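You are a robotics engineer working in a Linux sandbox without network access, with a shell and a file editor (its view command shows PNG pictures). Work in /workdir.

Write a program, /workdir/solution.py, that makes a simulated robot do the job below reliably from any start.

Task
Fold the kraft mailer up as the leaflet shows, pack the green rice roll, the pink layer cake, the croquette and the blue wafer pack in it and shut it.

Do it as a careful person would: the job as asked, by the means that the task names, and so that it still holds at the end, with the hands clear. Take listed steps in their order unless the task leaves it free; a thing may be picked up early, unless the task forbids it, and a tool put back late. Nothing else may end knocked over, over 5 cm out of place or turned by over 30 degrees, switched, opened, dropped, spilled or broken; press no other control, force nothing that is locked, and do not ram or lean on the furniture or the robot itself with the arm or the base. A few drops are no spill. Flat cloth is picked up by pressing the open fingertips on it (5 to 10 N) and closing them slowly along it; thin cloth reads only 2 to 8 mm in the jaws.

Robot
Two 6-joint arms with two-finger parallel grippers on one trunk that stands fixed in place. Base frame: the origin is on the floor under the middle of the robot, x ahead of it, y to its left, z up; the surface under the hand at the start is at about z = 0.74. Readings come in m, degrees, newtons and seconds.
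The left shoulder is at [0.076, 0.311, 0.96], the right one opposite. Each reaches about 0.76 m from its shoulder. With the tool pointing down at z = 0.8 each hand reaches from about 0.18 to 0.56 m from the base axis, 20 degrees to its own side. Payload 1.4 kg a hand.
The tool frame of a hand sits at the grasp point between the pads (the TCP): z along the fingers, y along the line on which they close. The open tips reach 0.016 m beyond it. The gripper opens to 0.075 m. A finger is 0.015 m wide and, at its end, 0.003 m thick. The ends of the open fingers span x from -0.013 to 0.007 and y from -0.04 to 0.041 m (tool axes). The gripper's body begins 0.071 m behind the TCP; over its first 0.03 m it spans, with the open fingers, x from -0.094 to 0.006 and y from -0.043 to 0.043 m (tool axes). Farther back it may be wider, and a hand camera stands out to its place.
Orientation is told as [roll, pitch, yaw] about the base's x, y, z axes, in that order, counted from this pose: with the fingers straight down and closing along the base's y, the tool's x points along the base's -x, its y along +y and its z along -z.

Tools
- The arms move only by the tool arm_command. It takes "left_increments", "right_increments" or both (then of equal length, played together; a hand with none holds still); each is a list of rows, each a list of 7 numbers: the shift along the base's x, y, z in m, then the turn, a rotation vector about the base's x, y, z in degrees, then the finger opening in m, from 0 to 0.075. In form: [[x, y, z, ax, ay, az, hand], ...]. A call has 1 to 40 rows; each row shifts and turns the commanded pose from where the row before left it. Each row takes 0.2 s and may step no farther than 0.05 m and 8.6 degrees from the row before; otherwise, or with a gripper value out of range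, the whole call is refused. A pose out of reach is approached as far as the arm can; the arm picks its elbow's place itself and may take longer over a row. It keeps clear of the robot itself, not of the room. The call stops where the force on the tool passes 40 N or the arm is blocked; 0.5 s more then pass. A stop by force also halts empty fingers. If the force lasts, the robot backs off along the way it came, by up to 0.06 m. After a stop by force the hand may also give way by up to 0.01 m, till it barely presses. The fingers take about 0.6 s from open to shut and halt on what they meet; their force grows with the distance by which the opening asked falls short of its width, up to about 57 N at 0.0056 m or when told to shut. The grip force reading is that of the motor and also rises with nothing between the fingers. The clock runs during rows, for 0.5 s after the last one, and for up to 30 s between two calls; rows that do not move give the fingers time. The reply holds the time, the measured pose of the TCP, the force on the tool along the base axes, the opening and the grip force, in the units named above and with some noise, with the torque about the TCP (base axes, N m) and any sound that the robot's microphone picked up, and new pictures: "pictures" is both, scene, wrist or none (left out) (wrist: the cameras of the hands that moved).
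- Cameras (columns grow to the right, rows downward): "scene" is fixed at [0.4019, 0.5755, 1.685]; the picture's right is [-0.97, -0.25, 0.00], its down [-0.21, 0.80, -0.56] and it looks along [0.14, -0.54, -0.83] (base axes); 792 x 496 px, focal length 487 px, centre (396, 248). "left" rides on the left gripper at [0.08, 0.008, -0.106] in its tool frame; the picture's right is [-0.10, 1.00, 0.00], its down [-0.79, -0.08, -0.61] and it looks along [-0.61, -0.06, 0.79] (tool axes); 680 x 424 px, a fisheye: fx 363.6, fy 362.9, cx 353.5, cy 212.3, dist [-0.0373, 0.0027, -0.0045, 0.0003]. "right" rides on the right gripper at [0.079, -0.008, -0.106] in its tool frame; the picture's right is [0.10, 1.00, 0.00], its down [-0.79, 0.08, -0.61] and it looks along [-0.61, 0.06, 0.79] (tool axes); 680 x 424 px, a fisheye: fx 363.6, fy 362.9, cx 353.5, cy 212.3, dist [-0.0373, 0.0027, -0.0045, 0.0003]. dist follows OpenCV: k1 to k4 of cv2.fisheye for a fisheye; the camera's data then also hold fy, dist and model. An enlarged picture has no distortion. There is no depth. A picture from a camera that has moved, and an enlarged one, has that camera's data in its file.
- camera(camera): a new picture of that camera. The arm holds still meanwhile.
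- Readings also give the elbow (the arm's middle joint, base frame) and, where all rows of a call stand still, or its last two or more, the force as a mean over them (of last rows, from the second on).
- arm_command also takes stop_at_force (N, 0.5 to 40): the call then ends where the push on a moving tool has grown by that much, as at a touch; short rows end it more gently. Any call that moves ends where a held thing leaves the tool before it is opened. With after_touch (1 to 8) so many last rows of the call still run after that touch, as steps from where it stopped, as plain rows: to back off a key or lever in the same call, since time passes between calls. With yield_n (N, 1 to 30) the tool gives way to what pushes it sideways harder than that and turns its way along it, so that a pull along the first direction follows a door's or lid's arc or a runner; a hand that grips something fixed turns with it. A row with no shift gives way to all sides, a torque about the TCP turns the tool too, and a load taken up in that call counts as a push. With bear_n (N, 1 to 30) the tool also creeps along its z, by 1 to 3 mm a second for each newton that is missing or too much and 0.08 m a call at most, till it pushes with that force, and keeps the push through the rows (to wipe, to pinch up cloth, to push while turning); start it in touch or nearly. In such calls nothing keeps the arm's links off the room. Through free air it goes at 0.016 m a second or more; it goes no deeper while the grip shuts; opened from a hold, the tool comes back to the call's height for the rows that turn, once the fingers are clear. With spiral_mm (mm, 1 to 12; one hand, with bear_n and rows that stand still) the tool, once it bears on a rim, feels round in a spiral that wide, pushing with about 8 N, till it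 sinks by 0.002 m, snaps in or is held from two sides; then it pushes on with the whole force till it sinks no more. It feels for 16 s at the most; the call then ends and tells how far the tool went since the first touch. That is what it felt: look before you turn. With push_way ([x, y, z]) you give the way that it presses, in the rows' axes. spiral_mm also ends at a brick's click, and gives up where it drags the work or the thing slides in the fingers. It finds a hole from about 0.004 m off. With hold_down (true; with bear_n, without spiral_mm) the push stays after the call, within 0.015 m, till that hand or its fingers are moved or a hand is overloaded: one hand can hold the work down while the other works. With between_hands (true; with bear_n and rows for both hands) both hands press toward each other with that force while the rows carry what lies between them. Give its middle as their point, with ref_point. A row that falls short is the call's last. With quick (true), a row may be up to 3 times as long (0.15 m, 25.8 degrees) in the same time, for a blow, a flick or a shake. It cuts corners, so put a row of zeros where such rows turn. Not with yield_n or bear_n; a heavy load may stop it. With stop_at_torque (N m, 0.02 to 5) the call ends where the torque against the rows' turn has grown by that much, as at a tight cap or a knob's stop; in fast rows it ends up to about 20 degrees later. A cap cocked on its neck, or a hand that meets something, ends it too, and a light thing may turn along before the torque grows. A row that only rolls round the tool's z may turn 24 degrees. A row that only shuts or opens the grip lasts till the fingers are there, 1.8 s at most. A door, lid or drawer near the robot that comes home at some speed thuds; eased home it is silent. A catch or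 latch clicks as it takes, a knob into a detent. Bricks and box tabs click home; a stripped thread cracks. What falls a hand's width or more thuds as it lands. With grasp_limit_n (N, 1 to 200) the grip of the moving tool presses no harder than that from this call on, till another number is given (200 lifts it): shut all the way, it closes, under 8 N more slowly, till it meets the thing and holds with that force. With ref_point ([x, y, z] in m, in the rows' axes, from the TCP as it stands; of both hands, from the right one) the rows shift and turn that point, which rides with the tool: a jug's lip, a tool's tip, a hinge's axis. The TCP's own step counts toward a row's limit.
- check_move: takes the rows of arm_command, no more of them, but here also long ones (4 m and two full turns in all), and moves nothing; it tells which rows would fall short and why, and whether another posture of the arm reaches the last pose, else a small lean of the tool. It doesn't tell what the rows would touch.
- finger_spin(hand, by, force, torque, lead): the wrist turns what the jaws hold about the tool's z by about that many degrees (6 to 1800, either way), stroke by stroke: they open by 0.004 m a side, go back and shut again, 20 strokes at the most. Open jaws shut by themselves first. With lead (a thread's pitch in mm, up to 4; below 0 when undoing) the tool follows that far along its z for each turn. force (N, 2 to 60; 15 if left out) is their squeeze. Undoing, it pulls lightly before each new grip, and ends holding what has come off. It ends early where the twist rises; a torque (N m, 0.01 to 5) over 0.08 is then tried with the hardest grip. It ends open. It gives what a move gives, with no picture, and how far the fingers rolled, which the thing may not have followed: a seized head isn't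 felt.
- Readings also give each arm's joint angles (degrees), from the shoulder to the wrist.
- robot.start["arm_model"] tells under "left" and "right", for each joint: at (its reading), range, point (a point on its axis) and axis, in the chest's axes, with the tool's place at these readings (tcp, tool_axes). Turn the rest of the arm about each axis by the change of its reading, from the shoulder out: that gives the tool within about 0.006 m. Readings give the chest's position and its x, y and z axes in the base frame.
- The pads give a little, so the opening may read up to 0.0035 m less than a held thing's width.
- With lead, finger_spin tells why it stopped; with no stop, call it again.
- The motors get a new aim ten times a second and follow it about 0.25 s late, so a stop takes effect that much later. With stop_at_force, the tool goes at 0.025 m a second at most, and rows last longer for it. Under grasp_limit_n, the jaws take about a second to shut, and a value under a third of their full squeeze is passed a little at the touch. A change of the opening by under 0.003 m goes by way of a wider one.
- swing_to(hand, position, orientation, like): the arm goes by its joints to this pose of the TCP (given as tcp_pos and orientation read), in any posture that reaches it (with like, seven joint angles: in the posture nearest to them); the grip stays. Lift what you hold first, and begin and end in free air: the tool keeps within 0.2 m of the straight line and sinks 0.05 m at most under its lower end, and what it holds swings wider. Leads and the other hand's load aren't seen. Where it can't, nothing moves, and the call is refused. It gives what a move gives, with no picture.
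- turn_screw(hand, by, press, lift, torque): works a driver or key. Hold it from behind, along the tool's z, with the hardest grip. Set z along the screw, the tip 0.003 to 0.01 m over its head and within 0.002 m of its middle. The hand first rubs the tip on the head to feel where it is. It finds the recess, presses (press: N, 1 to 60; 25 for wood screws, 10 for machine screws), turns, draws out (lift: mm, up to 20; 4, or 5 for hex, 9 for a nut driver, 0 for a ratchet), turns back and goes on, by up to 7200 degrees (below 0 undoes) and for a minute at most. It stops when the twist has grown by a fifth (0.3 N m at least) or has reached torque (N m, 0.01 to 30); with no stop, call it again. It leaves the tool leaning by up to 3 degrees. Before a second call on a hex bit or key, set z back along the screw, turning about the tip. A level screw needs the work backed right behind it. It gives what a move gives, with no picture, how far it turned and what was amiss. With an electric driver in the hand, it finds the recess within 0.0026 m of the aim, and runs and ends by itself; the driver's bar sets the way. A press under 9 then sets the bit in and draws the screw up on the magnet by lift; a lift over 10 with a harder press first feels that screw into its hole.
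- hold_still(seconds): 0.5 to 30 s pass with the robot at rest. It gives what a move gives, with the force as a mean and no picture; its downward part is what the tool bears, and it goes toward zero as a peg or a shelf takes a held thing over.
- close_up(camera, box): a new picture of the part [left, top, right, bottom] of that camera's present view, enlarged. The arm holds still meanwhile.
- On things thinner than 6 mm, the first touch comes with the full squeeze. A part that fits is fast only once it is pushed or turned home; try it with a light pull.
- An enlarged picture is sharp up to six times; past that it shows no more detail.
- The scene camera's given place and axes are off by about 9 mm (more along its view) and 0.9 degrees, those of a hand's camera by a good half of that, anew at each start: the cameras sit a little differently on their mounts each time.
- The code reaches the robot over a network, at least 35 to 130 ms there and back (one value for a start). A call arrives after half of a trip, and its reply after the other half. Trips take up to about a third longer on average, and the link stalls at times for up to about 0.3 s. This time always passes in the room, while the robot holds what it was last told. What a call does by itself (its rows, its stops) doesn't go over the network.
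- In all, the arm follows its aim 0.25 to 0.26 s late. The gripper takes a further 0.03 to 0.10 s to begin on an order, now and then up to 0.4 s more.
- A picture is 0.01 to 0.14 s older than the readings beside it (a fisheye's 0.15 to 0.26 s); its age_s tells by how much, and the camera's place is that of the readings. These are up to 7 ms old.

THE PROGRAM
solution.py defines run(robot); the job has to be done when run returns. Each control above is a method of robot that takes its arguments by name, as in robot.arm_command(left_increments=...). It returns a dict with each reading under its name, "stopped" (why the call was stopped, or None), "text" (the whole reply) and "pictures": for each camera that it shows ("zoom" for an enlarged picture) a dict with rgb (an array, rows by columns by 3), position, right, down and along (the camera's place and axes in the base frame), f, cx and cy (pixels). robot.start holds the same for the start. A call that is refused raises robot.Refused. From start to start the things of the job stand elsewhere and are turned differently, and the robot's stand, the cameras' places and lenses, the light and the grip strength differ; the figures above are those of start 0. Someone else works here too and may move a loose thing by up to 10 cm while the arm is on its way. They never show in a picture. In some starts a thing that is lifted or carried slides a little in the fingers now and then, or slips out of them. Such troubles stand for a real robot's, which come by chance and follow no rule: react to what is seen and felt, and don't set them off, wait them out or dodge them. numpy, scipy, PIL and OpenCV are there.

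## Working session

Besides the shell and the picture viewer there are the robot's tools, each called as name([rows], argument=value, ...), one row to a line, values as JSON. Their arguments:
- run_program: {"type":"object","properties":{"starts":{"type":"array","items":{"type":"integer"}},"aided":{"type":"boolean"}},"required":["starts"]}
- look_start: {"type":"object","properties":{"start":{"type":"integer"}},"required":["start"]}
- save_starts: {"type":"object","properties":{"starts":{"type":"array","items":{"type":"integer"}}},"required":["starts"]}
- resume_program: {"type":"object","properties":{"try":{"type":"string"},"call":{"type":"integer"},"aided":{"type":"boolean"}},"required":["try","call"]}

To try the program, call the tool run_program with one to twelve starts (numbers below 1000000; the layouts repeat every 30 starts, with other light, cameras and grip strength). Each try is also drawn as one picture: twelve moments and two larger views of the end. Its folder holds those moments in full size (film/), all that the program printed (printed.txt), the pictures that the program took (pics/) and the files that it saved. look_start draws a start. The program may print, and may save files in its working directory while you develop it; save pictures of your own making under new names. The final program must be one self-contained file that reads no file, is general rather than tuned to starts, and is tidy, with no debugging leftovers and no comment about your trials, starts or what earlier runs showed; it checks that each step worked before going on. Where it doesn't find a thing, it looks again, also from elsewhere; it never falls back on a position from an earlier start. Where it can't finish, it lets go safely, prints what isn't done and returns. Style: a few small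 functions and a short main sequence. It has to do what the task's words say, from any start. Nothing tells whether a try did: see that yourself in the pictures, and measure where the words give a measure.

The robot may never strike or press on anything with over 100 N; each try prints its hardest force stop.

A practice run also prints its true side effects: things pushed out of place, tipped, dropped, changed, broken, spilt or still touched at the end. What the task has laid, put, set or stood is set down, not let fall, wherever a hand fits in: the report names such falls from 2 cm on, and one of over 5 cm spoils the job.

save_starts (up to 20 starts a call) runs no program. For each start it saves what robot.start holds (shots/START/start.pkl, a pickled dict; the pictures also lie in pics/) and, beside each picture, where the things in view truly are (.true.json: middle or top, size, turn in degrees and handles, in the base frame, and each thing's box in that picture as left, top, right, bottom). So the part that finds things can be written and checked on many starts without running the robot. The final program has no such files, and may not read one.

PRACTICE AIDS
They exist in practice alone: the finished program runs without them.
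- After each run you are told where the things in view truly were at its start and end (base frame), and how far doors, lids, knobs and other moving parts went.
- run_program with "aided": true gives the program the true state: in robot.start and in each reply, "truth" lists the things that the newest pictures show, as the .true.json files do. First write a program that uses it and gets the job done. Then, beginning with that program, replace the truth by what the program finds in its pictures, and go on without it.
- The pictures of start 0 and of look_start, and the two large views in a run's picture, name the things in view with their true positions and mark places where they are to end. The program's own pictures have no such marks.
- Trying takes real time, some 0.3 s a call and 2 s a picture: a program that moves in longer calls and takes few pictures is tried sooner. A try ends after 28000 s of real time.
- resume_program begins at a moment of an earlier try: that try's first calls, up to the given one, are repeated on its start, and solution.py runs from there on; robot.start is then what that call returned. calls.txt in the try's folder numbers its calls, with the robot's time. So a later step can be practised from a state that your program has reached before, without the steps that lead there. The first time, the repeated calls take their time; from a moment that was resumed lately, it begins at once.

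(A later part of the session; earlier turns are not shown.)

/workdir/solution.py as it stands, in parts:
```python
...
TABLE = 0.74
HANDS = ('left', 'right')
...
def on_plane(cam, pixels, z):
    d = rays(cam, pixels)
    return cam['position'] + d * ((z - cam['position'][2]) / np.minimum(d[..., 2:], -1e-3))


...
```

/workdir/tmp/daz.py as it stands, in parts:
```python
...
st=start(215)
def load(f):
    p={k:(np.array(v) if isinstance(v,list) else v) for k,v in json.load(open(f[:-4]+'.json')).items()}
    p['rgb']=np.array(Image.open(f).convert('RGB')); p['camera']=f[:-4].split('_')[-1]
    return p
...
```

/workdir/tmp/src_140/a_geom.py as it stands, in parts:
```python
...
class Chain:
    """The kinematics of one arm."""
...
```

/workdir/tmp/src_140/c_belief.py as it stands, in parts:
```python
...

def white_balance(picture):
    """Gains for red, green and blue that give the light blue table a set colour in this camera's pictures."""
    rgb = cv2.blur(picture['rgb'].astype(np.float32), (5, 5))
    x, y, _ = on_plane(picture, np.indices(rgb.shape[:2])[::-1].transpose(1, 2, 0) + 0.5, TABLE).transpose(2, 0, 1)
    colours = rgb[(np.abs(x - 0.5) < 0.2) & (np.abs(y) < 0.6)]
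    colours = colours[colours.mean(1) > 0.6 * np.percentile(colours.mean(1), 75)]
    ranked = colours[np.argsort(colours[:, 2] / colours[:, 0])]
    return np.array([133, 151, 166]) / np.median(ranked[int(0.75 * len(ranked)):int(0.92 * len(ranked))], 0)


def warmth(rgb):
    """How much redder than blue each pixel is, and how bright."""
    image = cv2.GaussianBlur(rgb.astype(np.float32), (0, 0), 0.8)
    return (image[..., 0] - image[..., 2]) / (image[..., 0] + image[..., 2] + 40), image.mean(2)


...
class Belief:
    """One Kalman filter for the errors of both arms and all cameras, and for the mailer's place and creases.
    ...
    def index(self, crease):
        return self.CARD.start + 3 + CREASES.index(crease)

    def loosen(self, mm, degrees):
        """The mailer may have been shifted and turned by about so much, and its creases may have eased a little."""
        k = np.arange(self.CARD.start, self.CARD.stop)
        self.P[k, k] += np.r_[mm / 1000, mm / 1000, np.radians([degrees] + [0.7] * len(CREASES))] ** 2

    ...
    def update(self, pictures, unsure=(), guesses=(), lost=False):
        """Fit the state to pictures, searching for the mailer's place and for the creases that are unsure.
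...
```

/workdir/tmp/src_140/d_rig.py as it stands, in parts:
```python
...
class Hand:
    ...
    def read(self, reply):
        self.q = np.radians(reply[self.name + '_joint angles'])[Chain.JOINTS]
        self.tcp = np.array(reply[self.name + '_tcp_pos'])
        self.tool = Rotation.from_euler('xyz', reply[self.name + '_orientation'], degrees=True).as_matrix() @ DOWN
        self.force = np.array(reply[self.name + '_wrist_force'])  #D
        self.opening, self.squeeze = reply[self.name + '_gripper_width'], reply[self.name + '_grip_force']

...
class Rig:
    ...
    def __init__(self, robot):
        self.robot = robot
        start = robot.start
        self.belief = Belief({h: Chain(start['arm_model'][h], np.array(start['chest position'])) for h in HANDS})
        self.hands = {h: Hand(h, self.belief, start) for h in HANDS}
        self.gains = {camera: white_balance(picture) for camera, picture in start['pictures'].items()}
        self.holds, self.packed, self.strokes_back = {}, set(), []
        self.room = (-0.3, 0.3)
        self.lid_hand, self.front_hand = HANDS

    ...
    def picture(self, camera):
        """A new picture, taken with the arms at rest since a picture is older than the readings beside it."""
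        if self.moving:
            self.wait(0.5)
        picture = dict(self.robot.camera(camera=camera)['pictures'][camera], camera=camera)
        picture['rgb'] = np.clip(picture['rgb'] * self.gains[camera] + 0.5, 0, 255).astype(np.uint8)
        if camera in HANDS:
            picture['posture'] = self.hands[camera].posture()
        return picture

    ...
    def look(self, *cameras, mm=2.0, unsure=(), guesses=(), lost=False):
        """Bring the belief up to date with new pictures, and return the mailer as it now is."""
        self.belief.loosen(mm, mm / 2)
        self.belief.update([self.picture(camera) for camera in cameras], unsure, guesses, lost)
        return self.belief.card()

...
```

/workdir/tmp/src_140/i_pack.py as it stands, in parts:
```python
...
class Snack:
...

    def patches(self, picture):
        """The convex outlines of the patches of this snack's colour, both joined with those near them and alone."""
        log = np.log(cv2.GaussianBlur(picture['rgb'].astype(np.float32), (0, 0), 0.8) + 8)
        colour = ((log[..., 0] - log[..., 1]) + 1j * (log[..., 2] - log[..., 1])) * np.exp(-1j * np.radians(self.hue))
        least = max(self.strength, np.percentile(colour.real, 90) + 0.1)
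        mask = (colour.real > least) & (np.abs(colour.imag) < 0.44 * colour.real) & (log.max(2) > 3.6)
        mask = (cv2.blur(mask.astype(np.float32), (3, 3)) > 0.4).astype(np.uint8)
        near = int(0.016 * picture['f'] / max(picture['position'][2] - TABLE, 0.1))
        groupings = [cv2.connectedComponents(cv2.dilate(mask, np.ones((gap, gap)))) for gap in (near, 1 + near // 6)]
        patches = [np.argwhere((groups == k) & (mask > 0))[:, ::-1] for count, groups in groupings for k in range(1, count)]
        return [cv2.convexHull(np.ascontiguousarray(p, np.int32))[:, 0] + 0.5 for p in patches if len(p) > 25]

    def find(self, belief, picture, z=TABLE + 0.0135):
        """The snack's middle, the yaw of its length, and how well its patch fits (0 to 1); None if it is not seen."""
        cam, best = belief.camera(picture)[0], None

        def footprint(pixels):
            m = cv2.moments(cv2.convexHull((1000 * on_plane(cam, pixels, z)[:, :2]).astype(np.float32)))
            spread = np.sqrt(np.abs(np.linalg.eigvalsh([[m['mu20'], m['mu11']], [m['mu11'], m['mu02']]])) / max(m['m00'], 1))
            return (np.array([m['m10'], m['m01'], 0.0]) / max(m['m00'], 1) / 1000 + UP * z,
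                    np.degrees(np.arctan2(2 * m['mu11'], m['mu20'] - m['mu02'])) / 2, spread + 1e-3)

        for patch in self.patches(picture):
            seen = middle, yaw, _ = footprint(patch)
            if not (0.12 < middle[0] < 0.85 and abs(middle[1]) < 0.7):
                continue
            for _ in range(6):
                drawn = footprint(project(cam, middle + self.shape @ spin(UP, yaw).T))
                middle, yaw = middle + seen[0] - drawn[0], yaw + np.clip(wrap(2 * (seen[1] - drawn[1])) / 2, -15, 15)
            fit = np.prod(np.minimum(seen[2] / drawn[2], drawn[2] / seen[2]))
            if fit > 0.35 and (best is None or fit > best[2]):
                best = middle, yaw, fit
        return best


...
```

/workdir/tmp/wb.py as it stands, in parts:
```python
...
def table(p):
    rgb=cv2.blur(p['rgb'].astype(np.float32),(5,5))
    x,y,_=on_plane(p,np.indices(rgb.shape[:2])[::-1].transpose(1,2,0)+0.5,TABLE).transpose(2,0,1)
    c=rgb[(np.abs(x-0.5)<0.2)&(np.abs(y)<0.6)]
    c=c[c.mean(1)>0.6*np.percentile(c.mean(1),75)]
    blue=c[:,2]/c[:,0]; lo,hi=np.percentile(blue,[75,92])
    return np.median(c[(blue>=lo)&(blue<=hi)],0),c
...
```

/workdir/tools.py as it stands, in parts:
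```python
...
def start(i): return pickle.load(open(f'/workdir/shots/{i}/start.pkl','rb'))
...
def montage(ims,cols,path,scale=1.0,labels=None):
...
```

```bash
cd /workdir && python - <<'E'
import re
p='src/c_belief.py'; s=open(p).read()
old=s[s.index('def white_balance'):s.index('def warmth')]
new='''def table_colour(picture):
    """The colour in which a camera shows the light blue table."""
    rgb = cv2.blur(picture['rgb'].astype(np.float32), (5, 5))
    x, y, _ = on_plane(picture, np.indices(rgb.shape[:2])[::-1].transpose(1, 2, 0) + 0.5, TABLE).transpose(2, 0, 1)
    colours = rgb[(np.abs(x - 0.5) < 0.2) & (np.abs(y) < 0.6)]
    colours = colours[colours.mean(1) > 0.6 * np.percentile(colours.mean(1), 75)]
    ranked = colours[np.argsort(colours[:, 2] / colours[:, 0])]
    return np.median(ranked[int(0.75 * len(ranked)):int(0.92 * len(ranked))], 0)


'''
open(p,'w').write(s.replace(old,new))
p='src/d_rig.py'; s=open(p).read()
s=s.replace("""        self.gains = {camera: white_balance(picture) for camera, picture in start['pictures'].items()}
""","""        table = {camera: table_colour(picture) for camera, picture in start['pictures'].items()}
        # White in an overexposed camera may be card as well as table, so it must not be tinted blue.
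        self.dazzled = {camera for camera in table if table[camera].min() > 240}
        self.gains = {camera: 0.6 if camera in self.dazzled else [133, 151, 166] / table[camera] for camera in table}
""")
s=s.replace("""        self.belief.loosen(mm, mm / 2)
        self.belief.update([self.picture""","""        if self.dazzled.intersection(cameras):
            cameras = (*HANDS, 'scene')
        self.belief.loosen(mm, mm / 2)
        self.belief.update([self.picture""")
open(p,'w').write(s)
E
grep -n "white_balance\|gains" src/*.py; python build.py; diff solution.py tmp/solution_140.py
cat > tmp/daz3.py <<'E'
import sys; sys.path.insert(0,'/workdir/tmp')
from daz import load,S,glob,np
seen={}
for r in sorted(glob.glob('runs/*_start*'))+sorted(glob.glob('shots/*')):
    n=r.split('start')[-1] if 'runs' in r else r.split('/')[-1]
    if n in seen or n not in ('412','77','215','372','338','102','422','23','121','207','91','147'): continue
    try: seen[n]=[S.table_colour(load(r+'/pics/000_%s.png'%c)).round().tolist() for c in ('left','right','scene')]
    except FileNotFoundError: continue
    print(n,seen[n])
E
python tmp/daz3.py
```

```text
src/d_rig.py:96:        self.gains = {camera: 0.6 if camera in self.dazzled else [133, 151, 166] / table[camera] for camera in table}
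src/d_rig.py:124:        picture['rgb'] = np.clip(picture['rgb'] * self.gains[camera] + 0.5, 0, 255).astype(np.uint8)
src/h_sides.py:20:    """Sweep the ear on this hand's side of the front or back wall round, nearly flat against that wall."""
1993 lines; longest 128
284,285c284,285
< def table_colour(picture):
<     """The colour in which a camera shows the light blue table."""
---
> def white_balance(picture):
>     """Gains for red, green and blue that give the light blue table a set colour in this camera's pictures."""
291c291
<     return np.median(ranked[int(0.75 * len(ranked)):int(0.92 * len(ranked))], 0)
---
>     return np.array([133, 151, 166]) / np.median(ranked[int(0.75 * len(ranked)):int(0.92 * len(ranked))], 0)
657,660c657
<         table = {camera: table_colour(picture) for camera, picture in start['pictures'].items()}
<         # White in an overexposed camera may be card as well as table, so it must not be tinted blue.
<         self.dazzled = {camera for camera in table if table[camera].min() > 240}
<         self.gains = {camera: 0.6 if camera in self.dazzled else [133, 151, 166] / table[camera] for camera in table}
---
>         self.gains = {camera: white_balance(picture) for camera, picture in start['pictures'].items()}
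765,766d761
<         if self.dazzled.intersection(cameras):
<             cameras = (*HANDS, 'scene')
23 [[172.0, 191.0, 205.0], [144.0, 163.0, 176.0], [126.0, 140.0, 151.0]]
77 [[221.0, 254.0, 254.0], [143.0, 159.0, 173.0], [129.0, 148.0, 165.0]]
102 [[145.0, 148.0, 158.0], [169.0, 190.0, 214.0], [115.0, 130.0, 145.0]]
91 [[101.0, 118.0, 139.0], [115.0, 136.0, 160.0], [134.0, 157.0, 179.0]]
121 [[163.0, 182.0, 204.0], [112.0, 130.0, 147.0], [158.0, 179.0, 199.0]]
147 [[108.0, 123.0, 136.0], [139.0, 154.0, 168.0], [140.0, 157.0, 167.0]]
338 [[131.0, 152.0, 173.0], [170.0, 208.0, 243.0], [181.0, 206.0, 234.0]]
372 [[167.0, 182.0, 200.0], [155.0, 176.0, 202.0], [142.0, 165.0, 189.0]]
412 [[152.0, 177.0, 202.0], [254.0, 254.0, 254.0], [154.0, 180.0, 205.0]]
422 [[135.0, 153.0, 172.0], [131.0, 147.0, 163.0], [176.0, 193.0, 210.0]]
207 [[157.0, 194.0, 187.0], [142.0, 163.0, 177.0], [140.0, 161.0, 171.0]]
215 [[174.0, 215.0, 253.0], [142.0, 166.0, 191.0], [159.0, 175.0, 196.0]]
```

run_program(starts=[412,77])

```text
start 412: the program ran to its end; ended at 1356 s after 963 calls; force stops 0; side effects: none; picture: runs/142_start412/film.png
truly, at the start (base frame, m): kraft mailer middle [0.468, 0.099, 0.741], turned -78.0 degrees; green rice roll middle [0.594, 0.393, 0.754], turned -104.0 degrees; kraft mailer inside top [0.472, 0.1, 0.742], turned -78.0 degrees; pink layer cake middle [0.67, 0.368, 0.754], turned -113.0 degrees; croquette middle [0.533, -0.3, 0.754], turned 156.0 degrees; blue wafer pack middle [0.504, -0.375, 0.753], turned 165.0 degrees; snack tray middle [0.519, -0.337, 0.745], turned 159.0 degrees; kraft mailer left inner wall middle [0.43, 0.285, 0.741], turned to 0.0 degrees (shut 90.0, open 0.0); kraft mailer left wall top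 middle [0.437, 0.253, 0.741], turned to 0.0 degrees (shut 90.0, open 0.0); kraft mailer left front ear middle [0.359, 0.195, 0.741], turned to -0.0 degrees (shut 90.0, open 0.0); kraft mailer left outer wall middle [0.444, 0.22, 0.741], turned to -0.0 degrees (shut 90.0, open 0.0); kraft mailer left back ear middle [0.531, 0.23, 0.741], turned to 0.0 degrees (shut 90.0, open 0.0)
truly, at the end (base frame, m): kraft mailer middle [0.44, 0.002, 0.741], turned -88.0 degrees; kraft mailer inside top [0.444, 0.002, 0.742], turned -88.0 degrees; pink layer cake middle [0.43, 0.021, 0.752], turned 95.0 degrees; croquette middle [0.533, -0.3, 0.754], turned 156.0 degrees; blue wafer pack middle [0.504, -0.375, 0.753], turned 165.0 degrees; kraft mailer left lid wing middle [0.494, 0.111, 0.861], turned to -0.6 degrees (shut 90.0, open 0.0); kraft mailer right lid wing middle [0.501, -0.103, 0.861], turned to 0.6 degrees (shut 90.0, open 0.0); kraft mailer left wall top middle [0.437, 0.091, 0.803], turned to 90.2 degrees (shut 90.0, open 0.0); kraft mailer right wall top middle [0.443, -0.088, 0.803], turned to 87.4 degrees (shut 90.0, open 0.0); kraft mailer right front ear middle [0.411, -0.089, 0.771], turned to 89.5 degrees (shut 90.0, open 0.0); kraft mailer left outer wall middle [0.437, 0.094, 0.772], turned to 89.6 degrees (shut 90.0, open 0.0); kraft mailer left inner wall middle [0.437, 0.089, 0.773], turned to 90.0 degrees (shut 90.0, open 0.0); kraft mailer right outer wall middle [0.444, -0.09, 0.772], turned to 89.6 degrees (shut 90.0, open 0.0); kraft mailer right inner wall middle [0.443, -0.085, 0.773], turned to 91.9 degrees (shut 90.0, open 0.0); kraft mailer tuck flap middle [0.498, 0.004, 0.945], turned to 0.5 degrees (shut 90.0, open 0.0); snack tray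 middle [0.519, -0.337, 0.745], turned 159.0 degrees
truly, parts that move: kraft mailer left inner wall turns from 90 (shut) to 0 (open) degrees: 0 at the start, 0 to 105.9 on the way, 90 at the end; kraft mailer left wall top turns from 90 (shut) to 0 (open) degrees: 0 at the start, -0.1 to 101 on the way, 90.2 at the end; kraft mailer left front ear turns from 90 (shut) to 0 (open) degrees: -0 at the start, -75.5 to 169.3 on the way, 89.5 at the end; kraft mailer left outer wall turns from 90 (shut) to 0 (open) degrees: -0 at the start, -0.1 to 90.4 on the way, 89.6 at the end; kraft mailer left back ear turns from 90 (shut) to 0 (open) degrees: 0 at the start, -7.8 to 172 on the way, 89.5 at the end; kraft mailer front wall turns from 90 (shut) to 0 (open) degrees: 0 at the start, 0 to 163.5 on the way, 88.7 at the end; kraft mailer right inner wall turns from 90 (shut) to 0 (open) degrees: 0 at the start, 0 to 108.1 on the way, 91.9 at the end; kraft mailer back wall turns from 90 (shut) to 0 (open) degrees: -0 at the start, -0.9 to 141.8 on the way, 90.9 at the end
Stopped: the croquette could not be packed. Not done: pack, clear lanes, return trays, right wing, left wing, tuck in, shut lid

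start 77: the program ran to its end; ended at 687 s after 470 calls; force stops 0; side effects: none; picture: runs/142_start77/film.png
truly, at the start (base frame, m): kraft mailer middle [0.462, -0.105, 0.741], turned -123.0 degrees; green rice roll middle [0.652, 0.244, 0.754], turned 35.0 degrees; kraft mailer inside top [0.465, -0.107, 0.742], turned -123.0 degrees; pink layer cake middle [0.611, 0.312, 0.754], turned 26.0 degrees; croquette middle [0.503, -0.493, 0.754], turned 1.0 degrees; blue wafer pack middle [0.498, -0.413, 0.753], turned 10.0 degrees; kraft mailer right front ear middle [0.325, -0.153, 0.741], turned to -0.0 degrees (shut 90.0, open 0.0); kraft mailer right wall top middle [0.375, -0.235, 0.741], turned to 0.0 degrees (shut 90.0, open 0.0); kraft mailer right outer wall middle [0.394, -0.207, 0.741], turned to -0.0 degrees (shut 90.0, open 0.0); kraft mailer right inner wall middle [0.357, -0.262, 0.741], turned to 0.0 degrees (shut 90.0, open 0.0); kraft mailer front wall middle [0.388, -0.056, 0.741], turned to 0.0 degrees (shut 90.0, open 0.0); kraft mailer right back ear middle [0.471, -0.249, 0.741], turned to 0.0 degrees (shut 90.0, open 0.0); kraft mailer back wall middle [0.536, -0.154, 0.741], turned to -0.0 degrees (shut 90.0, open 0.0); guava juice bottle middle [0.5, 0.79, 0.794], turned -115.0 degrees; kraft mailer left front ear middle [0.452, 0.04, 0.741], turned to -0.0 degrees (shut 90.0, open 0.0); snack tray middle [0.631, 0.278, 0.745], turned 31.0 degrees
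truly, at the end (base frame, m): kraft mailer right wall top middle [0.442, -0.071, 0.803], turned to 90.3 degrees (shut 90.0, open 0.0); kraft mailer left wall top middle [0.447, 0.109, 0.803], turned to 90.8 degrees (shut 90.0, open 0.0); kraft mailer right outer wall middle [0.442, -0.073, 0.772], turned to 89.6 degrees (shut 90.0, open 0.0); kraft mailer left outer wall middle [0.447, 0.111, 0.772], turned to 89.6 degrees (shut 90.0, open 0.0); kraft mailer right inner wall middle [0.442, -0.068, 0.772], turned to 89.0 degrees (shut 90.0, open 0.0); kraft mailer left inner wall middle [0.446, 0.106, 0.772], turned to 88.5 degrees (shut 90.0, open 0.0); kraft mailer right lid wing middle [0.442, -0.059, 0.778], turned to 103.2 degrees (shut 90.0, open 0.0); kraft mailer lid middle [0.445, 0.019, 0.801], turned to 91.5 degrees (shut 90.0, open 0.0); snack tray middle [0.633, 0.276, 0.745], turned 32.0 degrees; kraft mailer front wall middle [0.383, 0.02, 0.772], turned to 84.4 degrees (shut 90.0, open 0.0); snack tray middle [0.5, -0.454, 0.745], turned 4.0 degrees
truly, parts that move: kraft mailer right front ear turns from 90 (shut) to 0 (open) degrees: -0 at the start, -80.8 to 168.8 on the way, 89.5 at the end; kraft mailer right wall top turns from 90 (shut) to 0 (open) degrees: 0 at the start, -0.2 to 100.6 on the way, 90.3 at the end; kraft mailer right outer wall turns from 90 (shut) to 0 (open) degrees: -0 at the start, -0.1 to 90.4 on the way, 89.6 at the end; kraft mailer right inner wall turns from 90 (shut) to 0 (open) degrees: 0 at the start, -0.1 to 106.8 on the way, 89 at the end; kraft mailer front wall turns from 90 (shut) to 0 (open) degrees: 0 at the start, 0 to 164.6 on the way, 84.4 at the end; kraft mailer right back ear turns from 90 (shut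) to 0 (open) degrees: 0 at the start, -8.5 to 172 on the way, 89.6 at the end; kraft mailer back wall turns from 90 (shut) to 0 (open) degrees: -0 at the start, -1 to 142.2 on the way, 90.5 at the end; kraft mailer left front ear turns from 90 (shut) to 0 (open) degrees: -0 at the start, -80.8 to 169.9 on the way, 89.5 at the end
The mailer is folded, packed and shut.
```

```bash
cd /workdir && ls runs/142_start412/pics/*.png | sed 's/.*\///; s/.png//' | awk -F_ '{printf "%s%s ",$1,substr($2,1,1)}'; echo; cat > tmp/m.py <<'E'
import sys,glob,os
sys.path.insert(0,'/workdir')
from tools import *
fs=sorted(glob.glob('runs/142_start412/pics/*right.png'))
fs=[f for f in fs if 200<int(os.path.basename(f)[:3])<470]
fs=fs[::max(1,len(fs)//24)][:24]
montage([np.array(Image.open(f).convert('RGB')) for f in fs],4,'tmp/m.png',0.7,[f[-13:] for f in fs])
E
python tmp/m.py; cat src/j_lid.py
```

```text
000l 000r 000s 003l 004r 005s 009r 010s 013r 014s 017l 021l 022s 025l 026r 027s 037l 038r 039s 049l 050r 051s 060l 061r 062s 071l 072r 073s 080l 081r 082s 094l 095r 096s 101l 102r 103s 114l 115r 116s 132l 133r 134s 138l 139r 140s 149l 156l 157r 158s 161l 168l 169r 170s 182l 183r 184s 187l 192l 193r 194s 200l 201r 203s 209l 210r 211s 215l 216r 217s 220l 221r 222s 227l 234l 240l 244l 251l 252r 253s 265l 266r 267s 288l 300l 314l 315r 316s 317l 318r 319s 322l 325l 329l 332l 340l 341r 342s 346l 356l 361l 362s 365l 368l 375l 376r 377s 381l 391l 396r 397s 400r 405r 406s 409r 414r 415s 418r 423r 424s 427r 432r 433s 436r 441r 442s 445r 450r 451s 454r 459r 460s 463r 468r 469s 472r 477r 478s 481r 486r 487s 490r 495r 496s 499r 509l 510r 511s 512l 513r 514s 517r 518s 521r 526r 527s 530r 535r 536s 539r 544r 545s 548r 553r 554s 557r 562r 563s 566r 571r 572s 575r 580r 581s 584r 589r 590s 593r 598r 599s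 602r 607r 608s 611r 616r 617s 620r 630l 631r 632s 633l 634r 635s 638r 639s 642r 647r 648s 651r 656r 657s 660r 665r 666s 669r 674r 675s 678r 683r 684s 687r 692r 693s 696r 701r 702s 705r 710r 711s 714r 719r 720s 723r 728r 729s 732r 737r 738s 741r 751l 752r 753s 754l 755r 756s 759r 760s 763r 768r 769s 772r 777r 778s 781r 786r 787s 790r 795r 796s 799r 804r 805s 808r 813r 814s 817r 822r 823s 826r 831r 832s 835r 840r 841s 844r 849r 850s 853r 858r 859s 862r 872l 873r 874s 875l 876r 877s 880r 881s 884r 889r 890s 893r 898r 899s 902r 907r 908s 911r 916r 917s 920r 925r 926s 929r 934r 935s 938r 943r 944s 947r 952r 953s 956r 961r 962s 965r 970r 971s 974r 979r 980s 983r 993l 994r 995s 


# ---------------------------------------------------------------- the lid

def follow(rig, angles, poses, speed=0.02):
    """Take creases to new angles, with each hand posed by a function of the card."""
    belief = rig.belief
    end = belief.x.copy()
    end[[belief.index(crease) for crease in angles]] = np.radians(list(angles.values()))
    count = 2 + int(np.abs(end - belief.x).max() / np.radians(10))
    cards = [Card(state) for state in np.linspace(belief.x[belief.CARD], end[belief.CARD], count)[1:]]
    rig.move({name: [pose(card) for card in cards] for name, pose in poses.items()}, speed=speed, turning=6)
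    for crease, angle in angles.items():
        belief.expect(crease, angle, 4)
    belief.loosen(3, 1.5)


def lid_hold(rig):
    return Hold(rig, 'right', 'lid', (53, 196, 0.8), (1.43, 1), (-1, 1.43))


def wing_hinge(card):
    lid = card.R[NAMES.index('lid')]
    return Hinge(card.on('lid', 83.3, 196), lid[:, 0], lid[:, 2])


def wing_path(card, hold):
    """The open hand's way round the right wing: one finger folds it flat, the other backs the lid."""
    hinge, axes = wing_hinge(card), hold.pose(card)[1]
    stations = ((-15, 75, 20), (-20, 34, 20), (0, 32, 20), (30, 32, 32), (60, 32, 43), (90, 32, 45), (110, 32, 38),
                (130, 32, 27), (150, 31, 16), (170, 30, 6))
    return [(hinge.at(angle, lever, 2) - hinge.up * gap / 2000, axes, gap / 1000,
             np.interp(angle, [0, 90, 150], [0, 3, 0]) * hinge.way(angle + 90)) for angle, lever, gap in stations]


def fingertip(panel, point, axes, force):
    """A pose function for shut fingertips that push on the outer face of a panel."""
    k = NAMES.index(panel)
    return lambda card: (card.on(panel, *point), axes, 0.0, force * card.R[k][:, 2])


def right_wing(rig):
    """While the left hand steadies the lid, the right one folds its wing flat and pinches wing and lid together."""
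    rig.look(*HANDS, mm=4)
    steady = Hold(rig, 'left', 'lid', (-60, 208), (-1.43, 1), (-1, -1.43), 85)
    steady.take()
    card, hold = rig.look('right'), lid_hold(rig)
    path = wing_path(card, hold)
    rig.travel({'right': (path[0][0] + card.axes @ [0.02, -0.04, 0.03], *path[0][1:3])})
    rig.move({'right': path[:1]})
    rig.move({'right': path[1:]}, speed=0.015)
    rig.move({'right': [(*hold.pose(card), 0.0)]}, rest=3)
    if not 0.0015 < rig.hands['right'].opening < 0.007:
        raise Failed('the right wing could not be folded')
    rig.belief.expect('wing R', 172, 1)
    rig.holds['right'] = 'lid'
    steady.release()


def flap_colours(rig, camera, crease, angle):
    """The shares of kraft and of table that a camera sees where a flap at this angle would stand out from the mailer."""
    belief, picture = rig.belief, rig.picture(camera)
    cam = belief.camera(picture)[0]
    warm, light = (image[2::4, 2::4] for image in warmth(picture['rgb']))
    sight = rays(cam, np.indices(warm.shape)[::-1].reshape(2, -1).T * 4 + 2.5)

    def met(degrees):
        x = belief.x.copy()
        x[belief.index(crease)] = np.radians(degrees)
        return belief.card(x).hit(cam['position'], sight)[0].reshape(warm.shape)

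    own = (met(angle) == NAMES.index(crease)) & (met(178) < 0)
    kraft, table = (warm > 0.09) & (light > 45), (warm < 0.02) & (light > 70)
    return np.array([kraft[own].sum(), table[own].sum()]) / max(own.sum(), 30)


def push_wing(rig, card, behind):
    """The left hand pushes its wing in, and the right one lowers the lid until that wing is inside the wall."""
    axes = tool_axes(slanted(card, 'left', 55, 0), card.way(-1, 0))
    wing = fingertip('wing L', (-121, 192, -5), axes, 2)
    rig.move({'left': [(card.on('wing L', u, v, -off), axes, 0.0)
                       for u, v, off in ((-175, 200, behind), (-121, 192, behind), (-121, 192, 12))]}, speed=0.04)
    follow(rig, {'wing L': 102}, {'left': wing})
    peek(rig, 'left')  #D
    follow(rig, {'lid': 45}, {'left': wing, 'right': rig.riding('right', 'lid')})
    card = rig.belief.card()
    rig.move({'left': [(card.on('wing L', -121, 192, -20), None, None),
                       (card.on('wing L', -121, 192, -60) + UP * 0.05, None, None)]})
    rig.belief.expect('wing L', 88, 4)


def left_wing(rig):
    """Fold the left wing in; where the table shows in its place, raise the lid and go at it again."""
    if not lid_hold(rig).held():
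        right_wing(rig)
    card = rig.look('right', 'left')
    for behind in (24, 30, 36):
        push_wing(rig, card, behind)
        if flap_colours(rig, 'right', 'wing L', 88)[1] < 0.3:
            return
        log('WING MISSED')  #D
        rig.park('left')
        follow(rig, {'lid': 0}, {'right': rig.riding('right', 'lid')})
        rig.belief.expect('wing L', 0, 10)
        card = rig.look(*HANDS, mm=4)
    raise Failed('the left wing could not be folded')


def push_tuck(rig, axes, stages):
    """Go through stages of lid angle, tuck angle and lever: the right hand leads the lid, the left one the tuck."""
    belief, left, k, keep = rig.belief, rig.hands['left'], NAMES.index('tuck'), rig.riding('right', 'lid')
    force = left.push @ belief.card().R[k]
    for lid, tuck, lever in stages:
        belief.expect('lid', lid, 3)
        belief.expect('tuck', tuck, 6)
        card = belief.card()
        goal = card.on('tuck', -5, 233.8 + lever, -3)
        for _ in range(3):
            push = card.R[k] @ force
            rig.move({'left': [(goal, axes, 0.0, push)], 'right': [(*keep(card), -push * [1, 1, 0.7])]})
            short = (goal - left.pose()[0]) @ card.R[k] * [0, 1, 1]
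            force = np.clip(force + 200 * short, [0, -4, 0], [0, 4, 12])
            if np.linalg.norm(short) < 0.004:
                break
    peek(rig, 'left', force)  #D
    return rig.look(*HANDS, mm=6)


def tuck_in(rig):
    """The left fingertips bend the tuck and keep it bent while the right hand lowers it behind the front wall."""
    belief, left = rig.belief, rig.hands['left']
    if not lid_hold(rig).held():
        left_wing(rig)
    for more in (0, 4, 8):
        card = belief.card()
        axes = tool_axes(slanted(card, 'left', 25, 28), card.way(-1, 0))
        rig.travel({'left': (card.at(-130, -30, 210), axes, 0.0)})
        card = rig.look(*HANDS, unsure=['tuck'])
        first = min(card.angle['tuck'], 40)
        belief.expect('tuck', first, 6)
        rig.move({'left': [(belief.card().on('tuck', -5, 280, off), axes, 0.0) for off in (-35, -10)]})
        push_tuck(rig, axes, [(card.angle['lid'], tuck, min(47, 70 - 0.29 * tuck)) for tuck in np.arange(first + 10, 115, 10)])
        push_tuck(rig, axes, [(46, 117 + more, 36), (52, 118 + more, 36)])
        card = push_tuck(rig, axes, [(58, 116 + more, 36), (64, 112 + more, 36), (72, 105, 36)])
        inside = card.local(left.pose()[0])[1] > -61
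        log('finger', card.local(left.pose()[0]))  #D
        rig.move({'left': [(card.on('tuck', -5, 264, -25), None, None), (card.at(-20, -85, 135), None, None)],
                  'right': [(None, None, None)]})
        belief.expect('tuck', 100, 5)
        if rig.look('left', guesses=[{'tuck': 60}]).angle['tuck'] > 80 and inside:
            return
        follow(rig, {'lid': 45, 'tuck': 60}, {'right': rig.riding('right', 'lid')})
    raise Failed('the tuck would not go in behind the front wall')


def hand_over(rig, axes):
    """The left hand takes the lid over, and the right one draws out from under it."""
    rig.move({'left': [(rig.belief.card().on('lid', -15, 195, -40), axes, 0.0)]})
    card = rig.look('left')
    finger = fingertip('lid', (-15, 195, -2), axes, 3)
    rig.move({'left': [(card.on('lid', -15, 195, -8), axes, 0.0), finger(card)]}, speed=0.01)
    (tip, grip), (across, along, inward) = rig.hands['right'].aim, card.R[NAMES.index('lid')].T
    pivot, rig.holds['right'] = tip + 0.03 * across, None
    rig.move({'right': [(pivot + spin(along, a) @ (tip - pivot) - up * inward, spin(along, a) @ grip, gap) for a, gap, up in
                        ((0, 0.004, 0), (7, 0.009, 0), (14, 0.018, 0.002), (22, 0.032, 0.005))]}, turning=4)
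    peek(rig, 'left')  #D
    tip, grip = rig.hands['right'].aim
    rig.move({'right': [(tip - 0.1 * grip[:, 2], None, None)]}, speed=0.015)
    rig.belief.expect('wing R', 100, 5)
    rig.park('right')
    rig.look('right', mm=8)


def shut_lid(rig):
    """The left fingertips push the lid down onto the walls and hold it there a while."""
    card = rig.belief.card()
    axes = tool_axes(slanted(card, 'left', 20, 0), card.way(-1, 0))
    if lid_hold(rig).held():
        hand_over(rig, axes)
    elif card.angle['tuck'] < 70:
        raise Failed('the tuck is outside the front wall')
    else:
        rig.travel({'left': (card.on('lid', -15, 195, -40), axes, 0.0)})
    finger = fingertip('lid', (-15, 195, -2), axes, 3)
    follow(rig, {'lid': 90, 'tuck': 88}, {'left': finger})
    rig.move({'left': [(None, None, None, -8 * UP)]})
    rig.wait(6)
    peek(rig, 'left')  #D
    down = card.local(rig.hands['left'].pose()[0])[2] < 72
    rig.lift_off('left')
    rig.park(*HANDS, x=card.origin[0] - 0.02)
    rig.belief.expect('lid', 89 if down else 75, 3)
    card = rig.look(*HANDS, 'scene', mm=6, guesses=[{'lid': 63, 'tuck': 35}, {'wing L': 55}])
    if not down or card.angle['lid'] < 83 or min(card.angle['tuck'], card.angle['wing L']) < 70:
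        raise Failed('the lid did not stay shut')
    if any(flap_colours(rig, camera, wing, -10)[0] > 0.5 for camera, wing in (('right', 'wing L'), ('left', 'wing R'))):
        raise Failed('a wing of the lid is outside the box')
```

View /workdir/tmp/m.png

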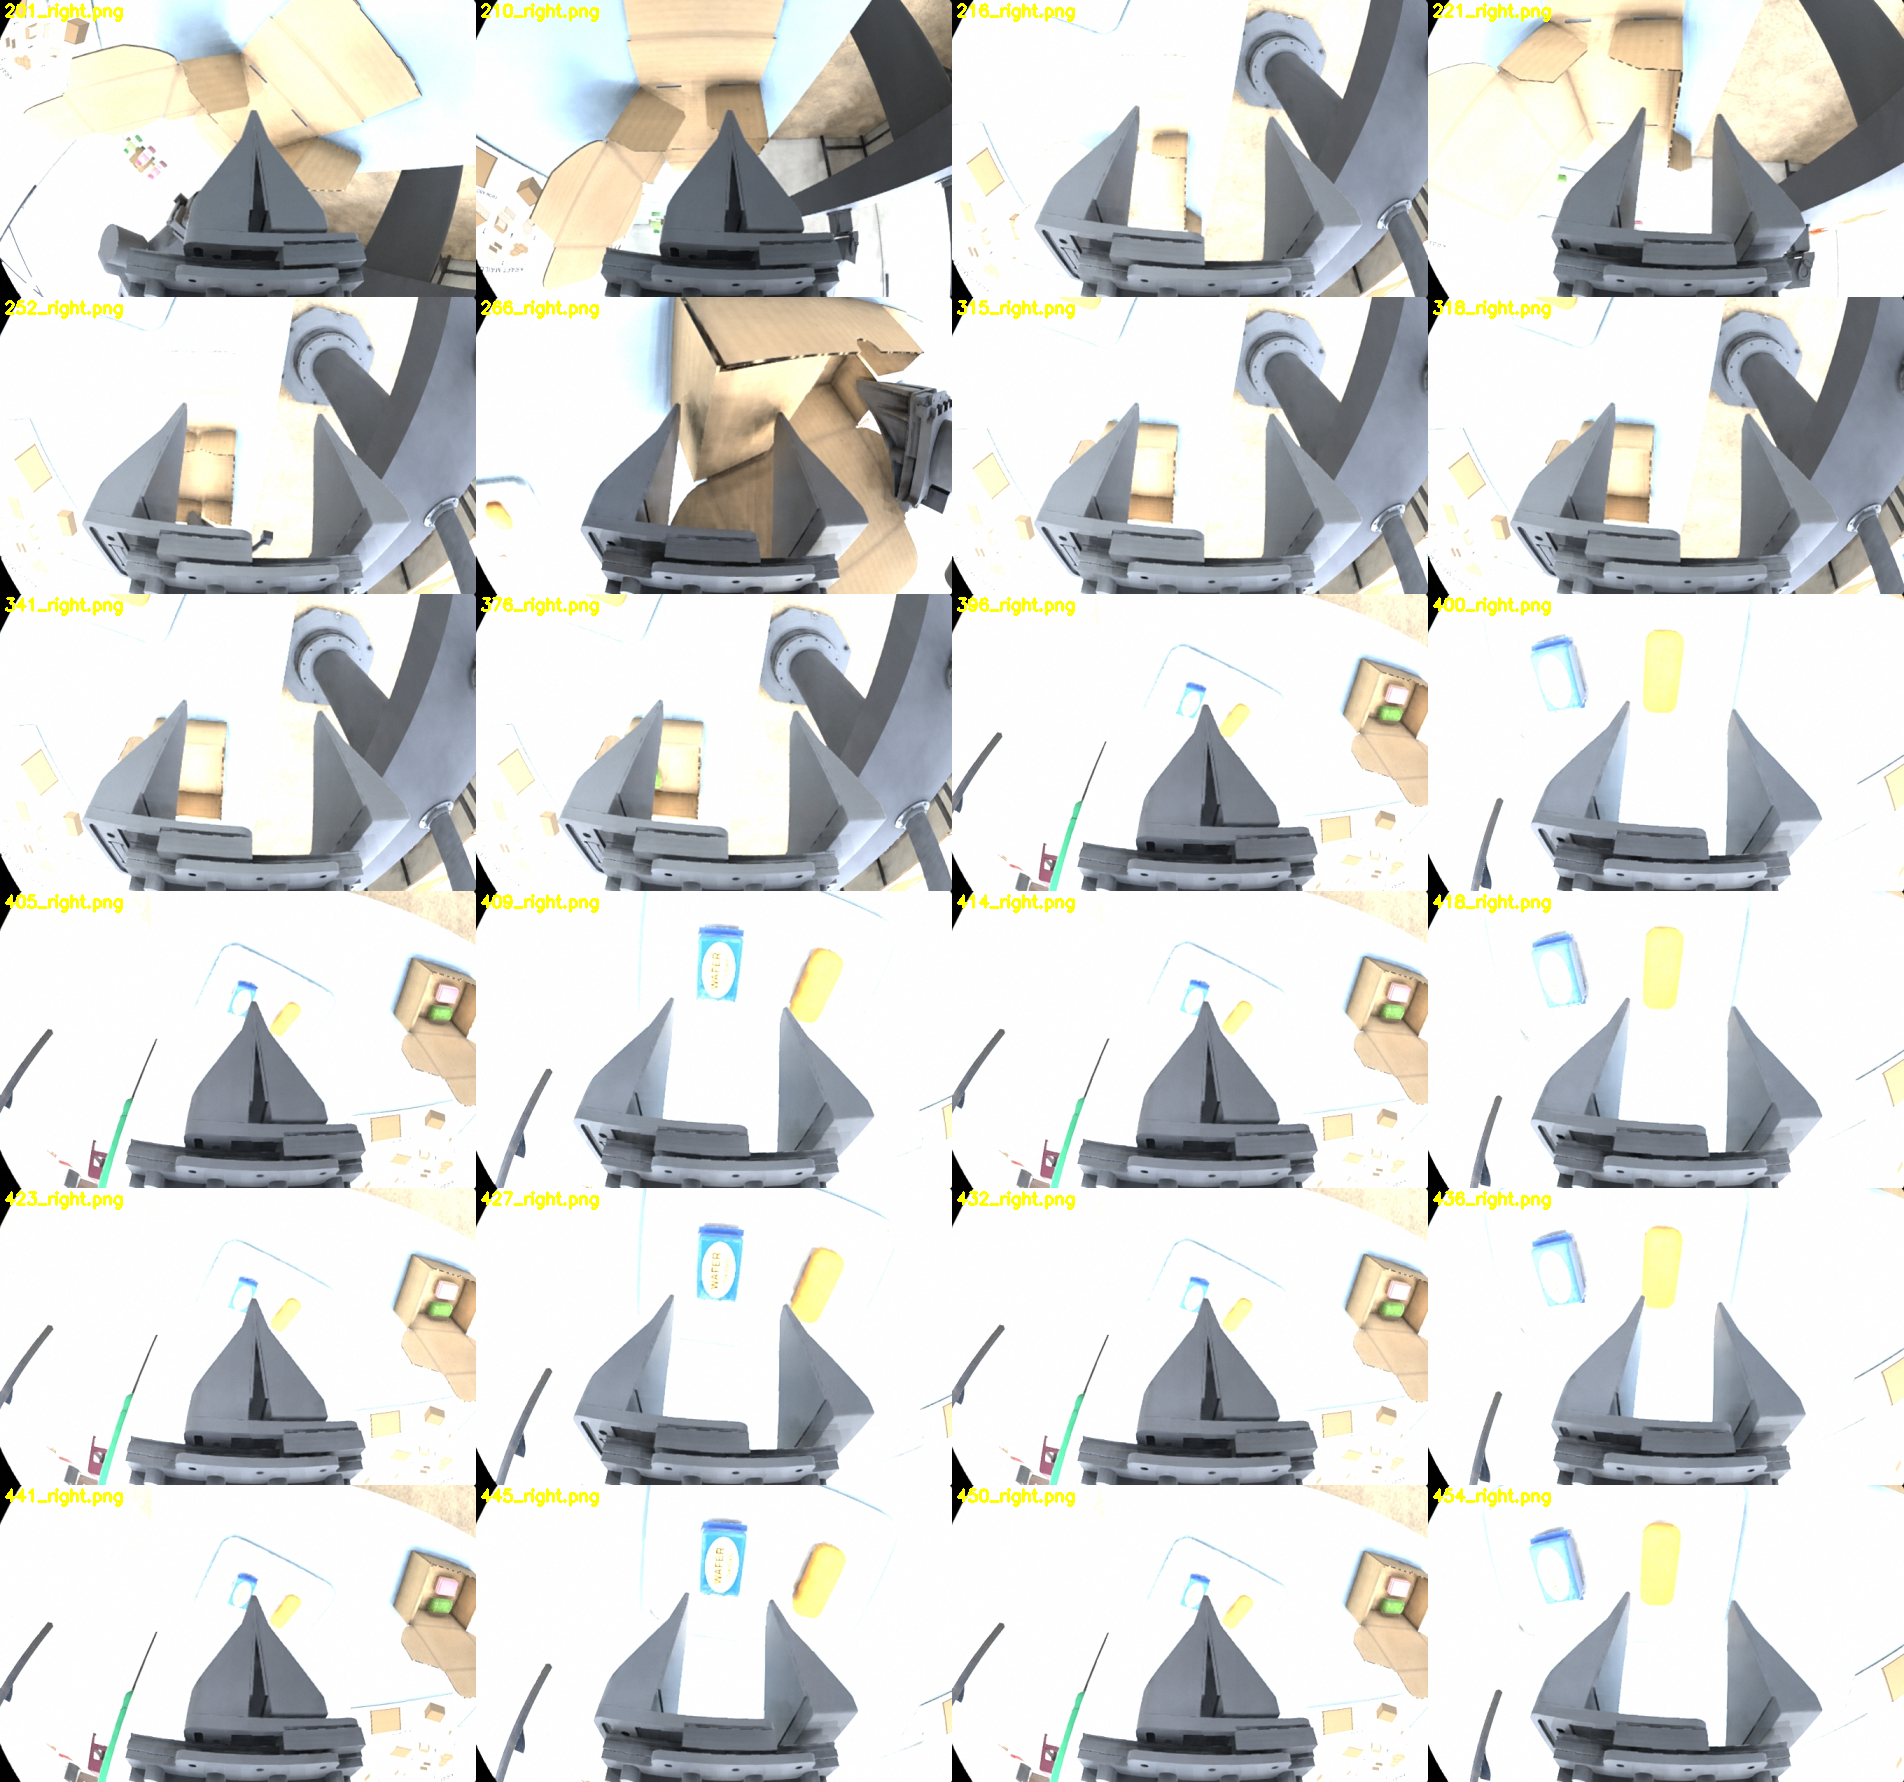

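```bash
cd /workdir && python - <<'E'
p='src/i_pack.py'; s=open(p).read()
s=s.replace('''    def patches(self, picture):
''','''    def patches(self, picture, share, latitude):
''')
s=s.replace("least = max(self.strength, np","least = max(share * self.strength, np")
s=s.replace("np.abs(colour.imag) < 0.44 * colour.real","np.abs(colour.imag) < latitude * colour.real")
s=s.replace('''        for patch in self.patches(picture):
''','''        # Overexposure makes a colour paler and shifts its hue.
        limits = [(1.0, 0.44), (0.7, 0.6), (0.45, 1.3)] if picture['dazzled'] else [(1.0, 0.44)]
        for patch in (patch for limit in limits for patch in self.patches(picture, *limit)):
''')
open(p,'w').write(s)
p='src/d_rig.py'; s=open(p).read()
s=s.replace("['pictures'][camera], camera=camera)","['pictures'][camera], camera=camera, dazzled=camera in self.dazzled)")
open(p,'w').write(s)
E
python build.py; cat > tmp/daz4.py <<'E'
import sys; sys.path.insert(0,'/workdir/tmp')
from daz import load,S,glob,np,st
b=S.Belief({h:S.Chain(st['arm_model'][h],np.array(st['chest position'])) for h in S.HANDS})
for n in (9,13,396,400,405,409,418,427,436,445,454,463):
    p=load('runs/142_start412/pics/%03d_right.png'%n); p['dazzled']=True
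    p['rgb']=np.clip(p['rgb']*0.6+0.5,0,255).astype(np.uint8); p['posture']=np.array([b.chains['right'].zero,np.zeros(6)])
    out=[]
    for s in S.SNACKS:
        r=s.find(b,p); out.append(r and (np.round(r[0][:2],3).tolist(),round(r[1]),round(r[2],2)))
    print(n,*out)
E
python tmp/daz4.py
```

```text
1995 lines; longest 128
9 ([0.53, -0.306], -22, np.float64(0.81)) None ([0.529, -0.306], -22, np.float64(0.82)) ([0.501, -0.38], -12, np.float64(0.84))
13 ([0.53, -0.306], -21, np.float64(0.82)) None ([0.529, -0.306], -22, np.float64(0.83)) ([0.501, -0.38], -13, np.float64(0.83))
396 ([0.475, 0.013], 94, np.float64(0.93)) None ([0.533, -0.307], -24, np.float64(0.92)) None
400 ([0.531, -0.295], -24, np.float64(0.93)) None ([0.532, -0.295], -24, np.float64(0.96)) ([0.495, -0.36], -1, np.float64(0.52))
405 ([0.475, 0.012], -84, np.float64(0.98)) None ([0.533, -0.308], -25, np.float64(0.94)) ([0.502, -0.38], -13, np.float64(0.8))
409 ([0.53, -0.299], -24, np.float64(0.9)) None ([0.53, -0.3], -23, np.float64(0.96)) ([0.499, -0.372], -14, np.float64(0.82))
418 ([0.532, -0.295], -24, np.float64(0.93)) None ([0.532, -0.295], -24, np.float64(0.96)) ([0.496, -0.36], 0, np.float64(0.54))
427 ([0.53, -0.299], -23, np.float64(0.89)) None ([0.53, -0.299], -22, np.float64(0.96)) ([0.499, -0.372], -14, np.float64(0.83))
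436 ([0.532, -0.295], -24, np.float64(0.92)) None ([0.532, -0.294], -24, np.float64(0.96)) ([0.495, -0.36], 0, np.float64(0.55))
445 ([0.53, -0.3], -25, np.float64(0.9)) None ([0.53, -0.3], -23, np.float64(0.96)) ([0.499, -0.372], -15, np.float64(0.85))
454 ([0.532, -0.295], -24, np.float64(0.93)) None ([0.532, -0.295], -24, np.float64(0.96)) ([0.498, -0.361], -3, np.float64(0.62))
463 ([0.53, -0.299], -24, np.float64(0.89)) None ([0.53, -0.299], -23, np.float64(0.97)) ([0.498, -0.371], -13, np.float64(0.8))
```

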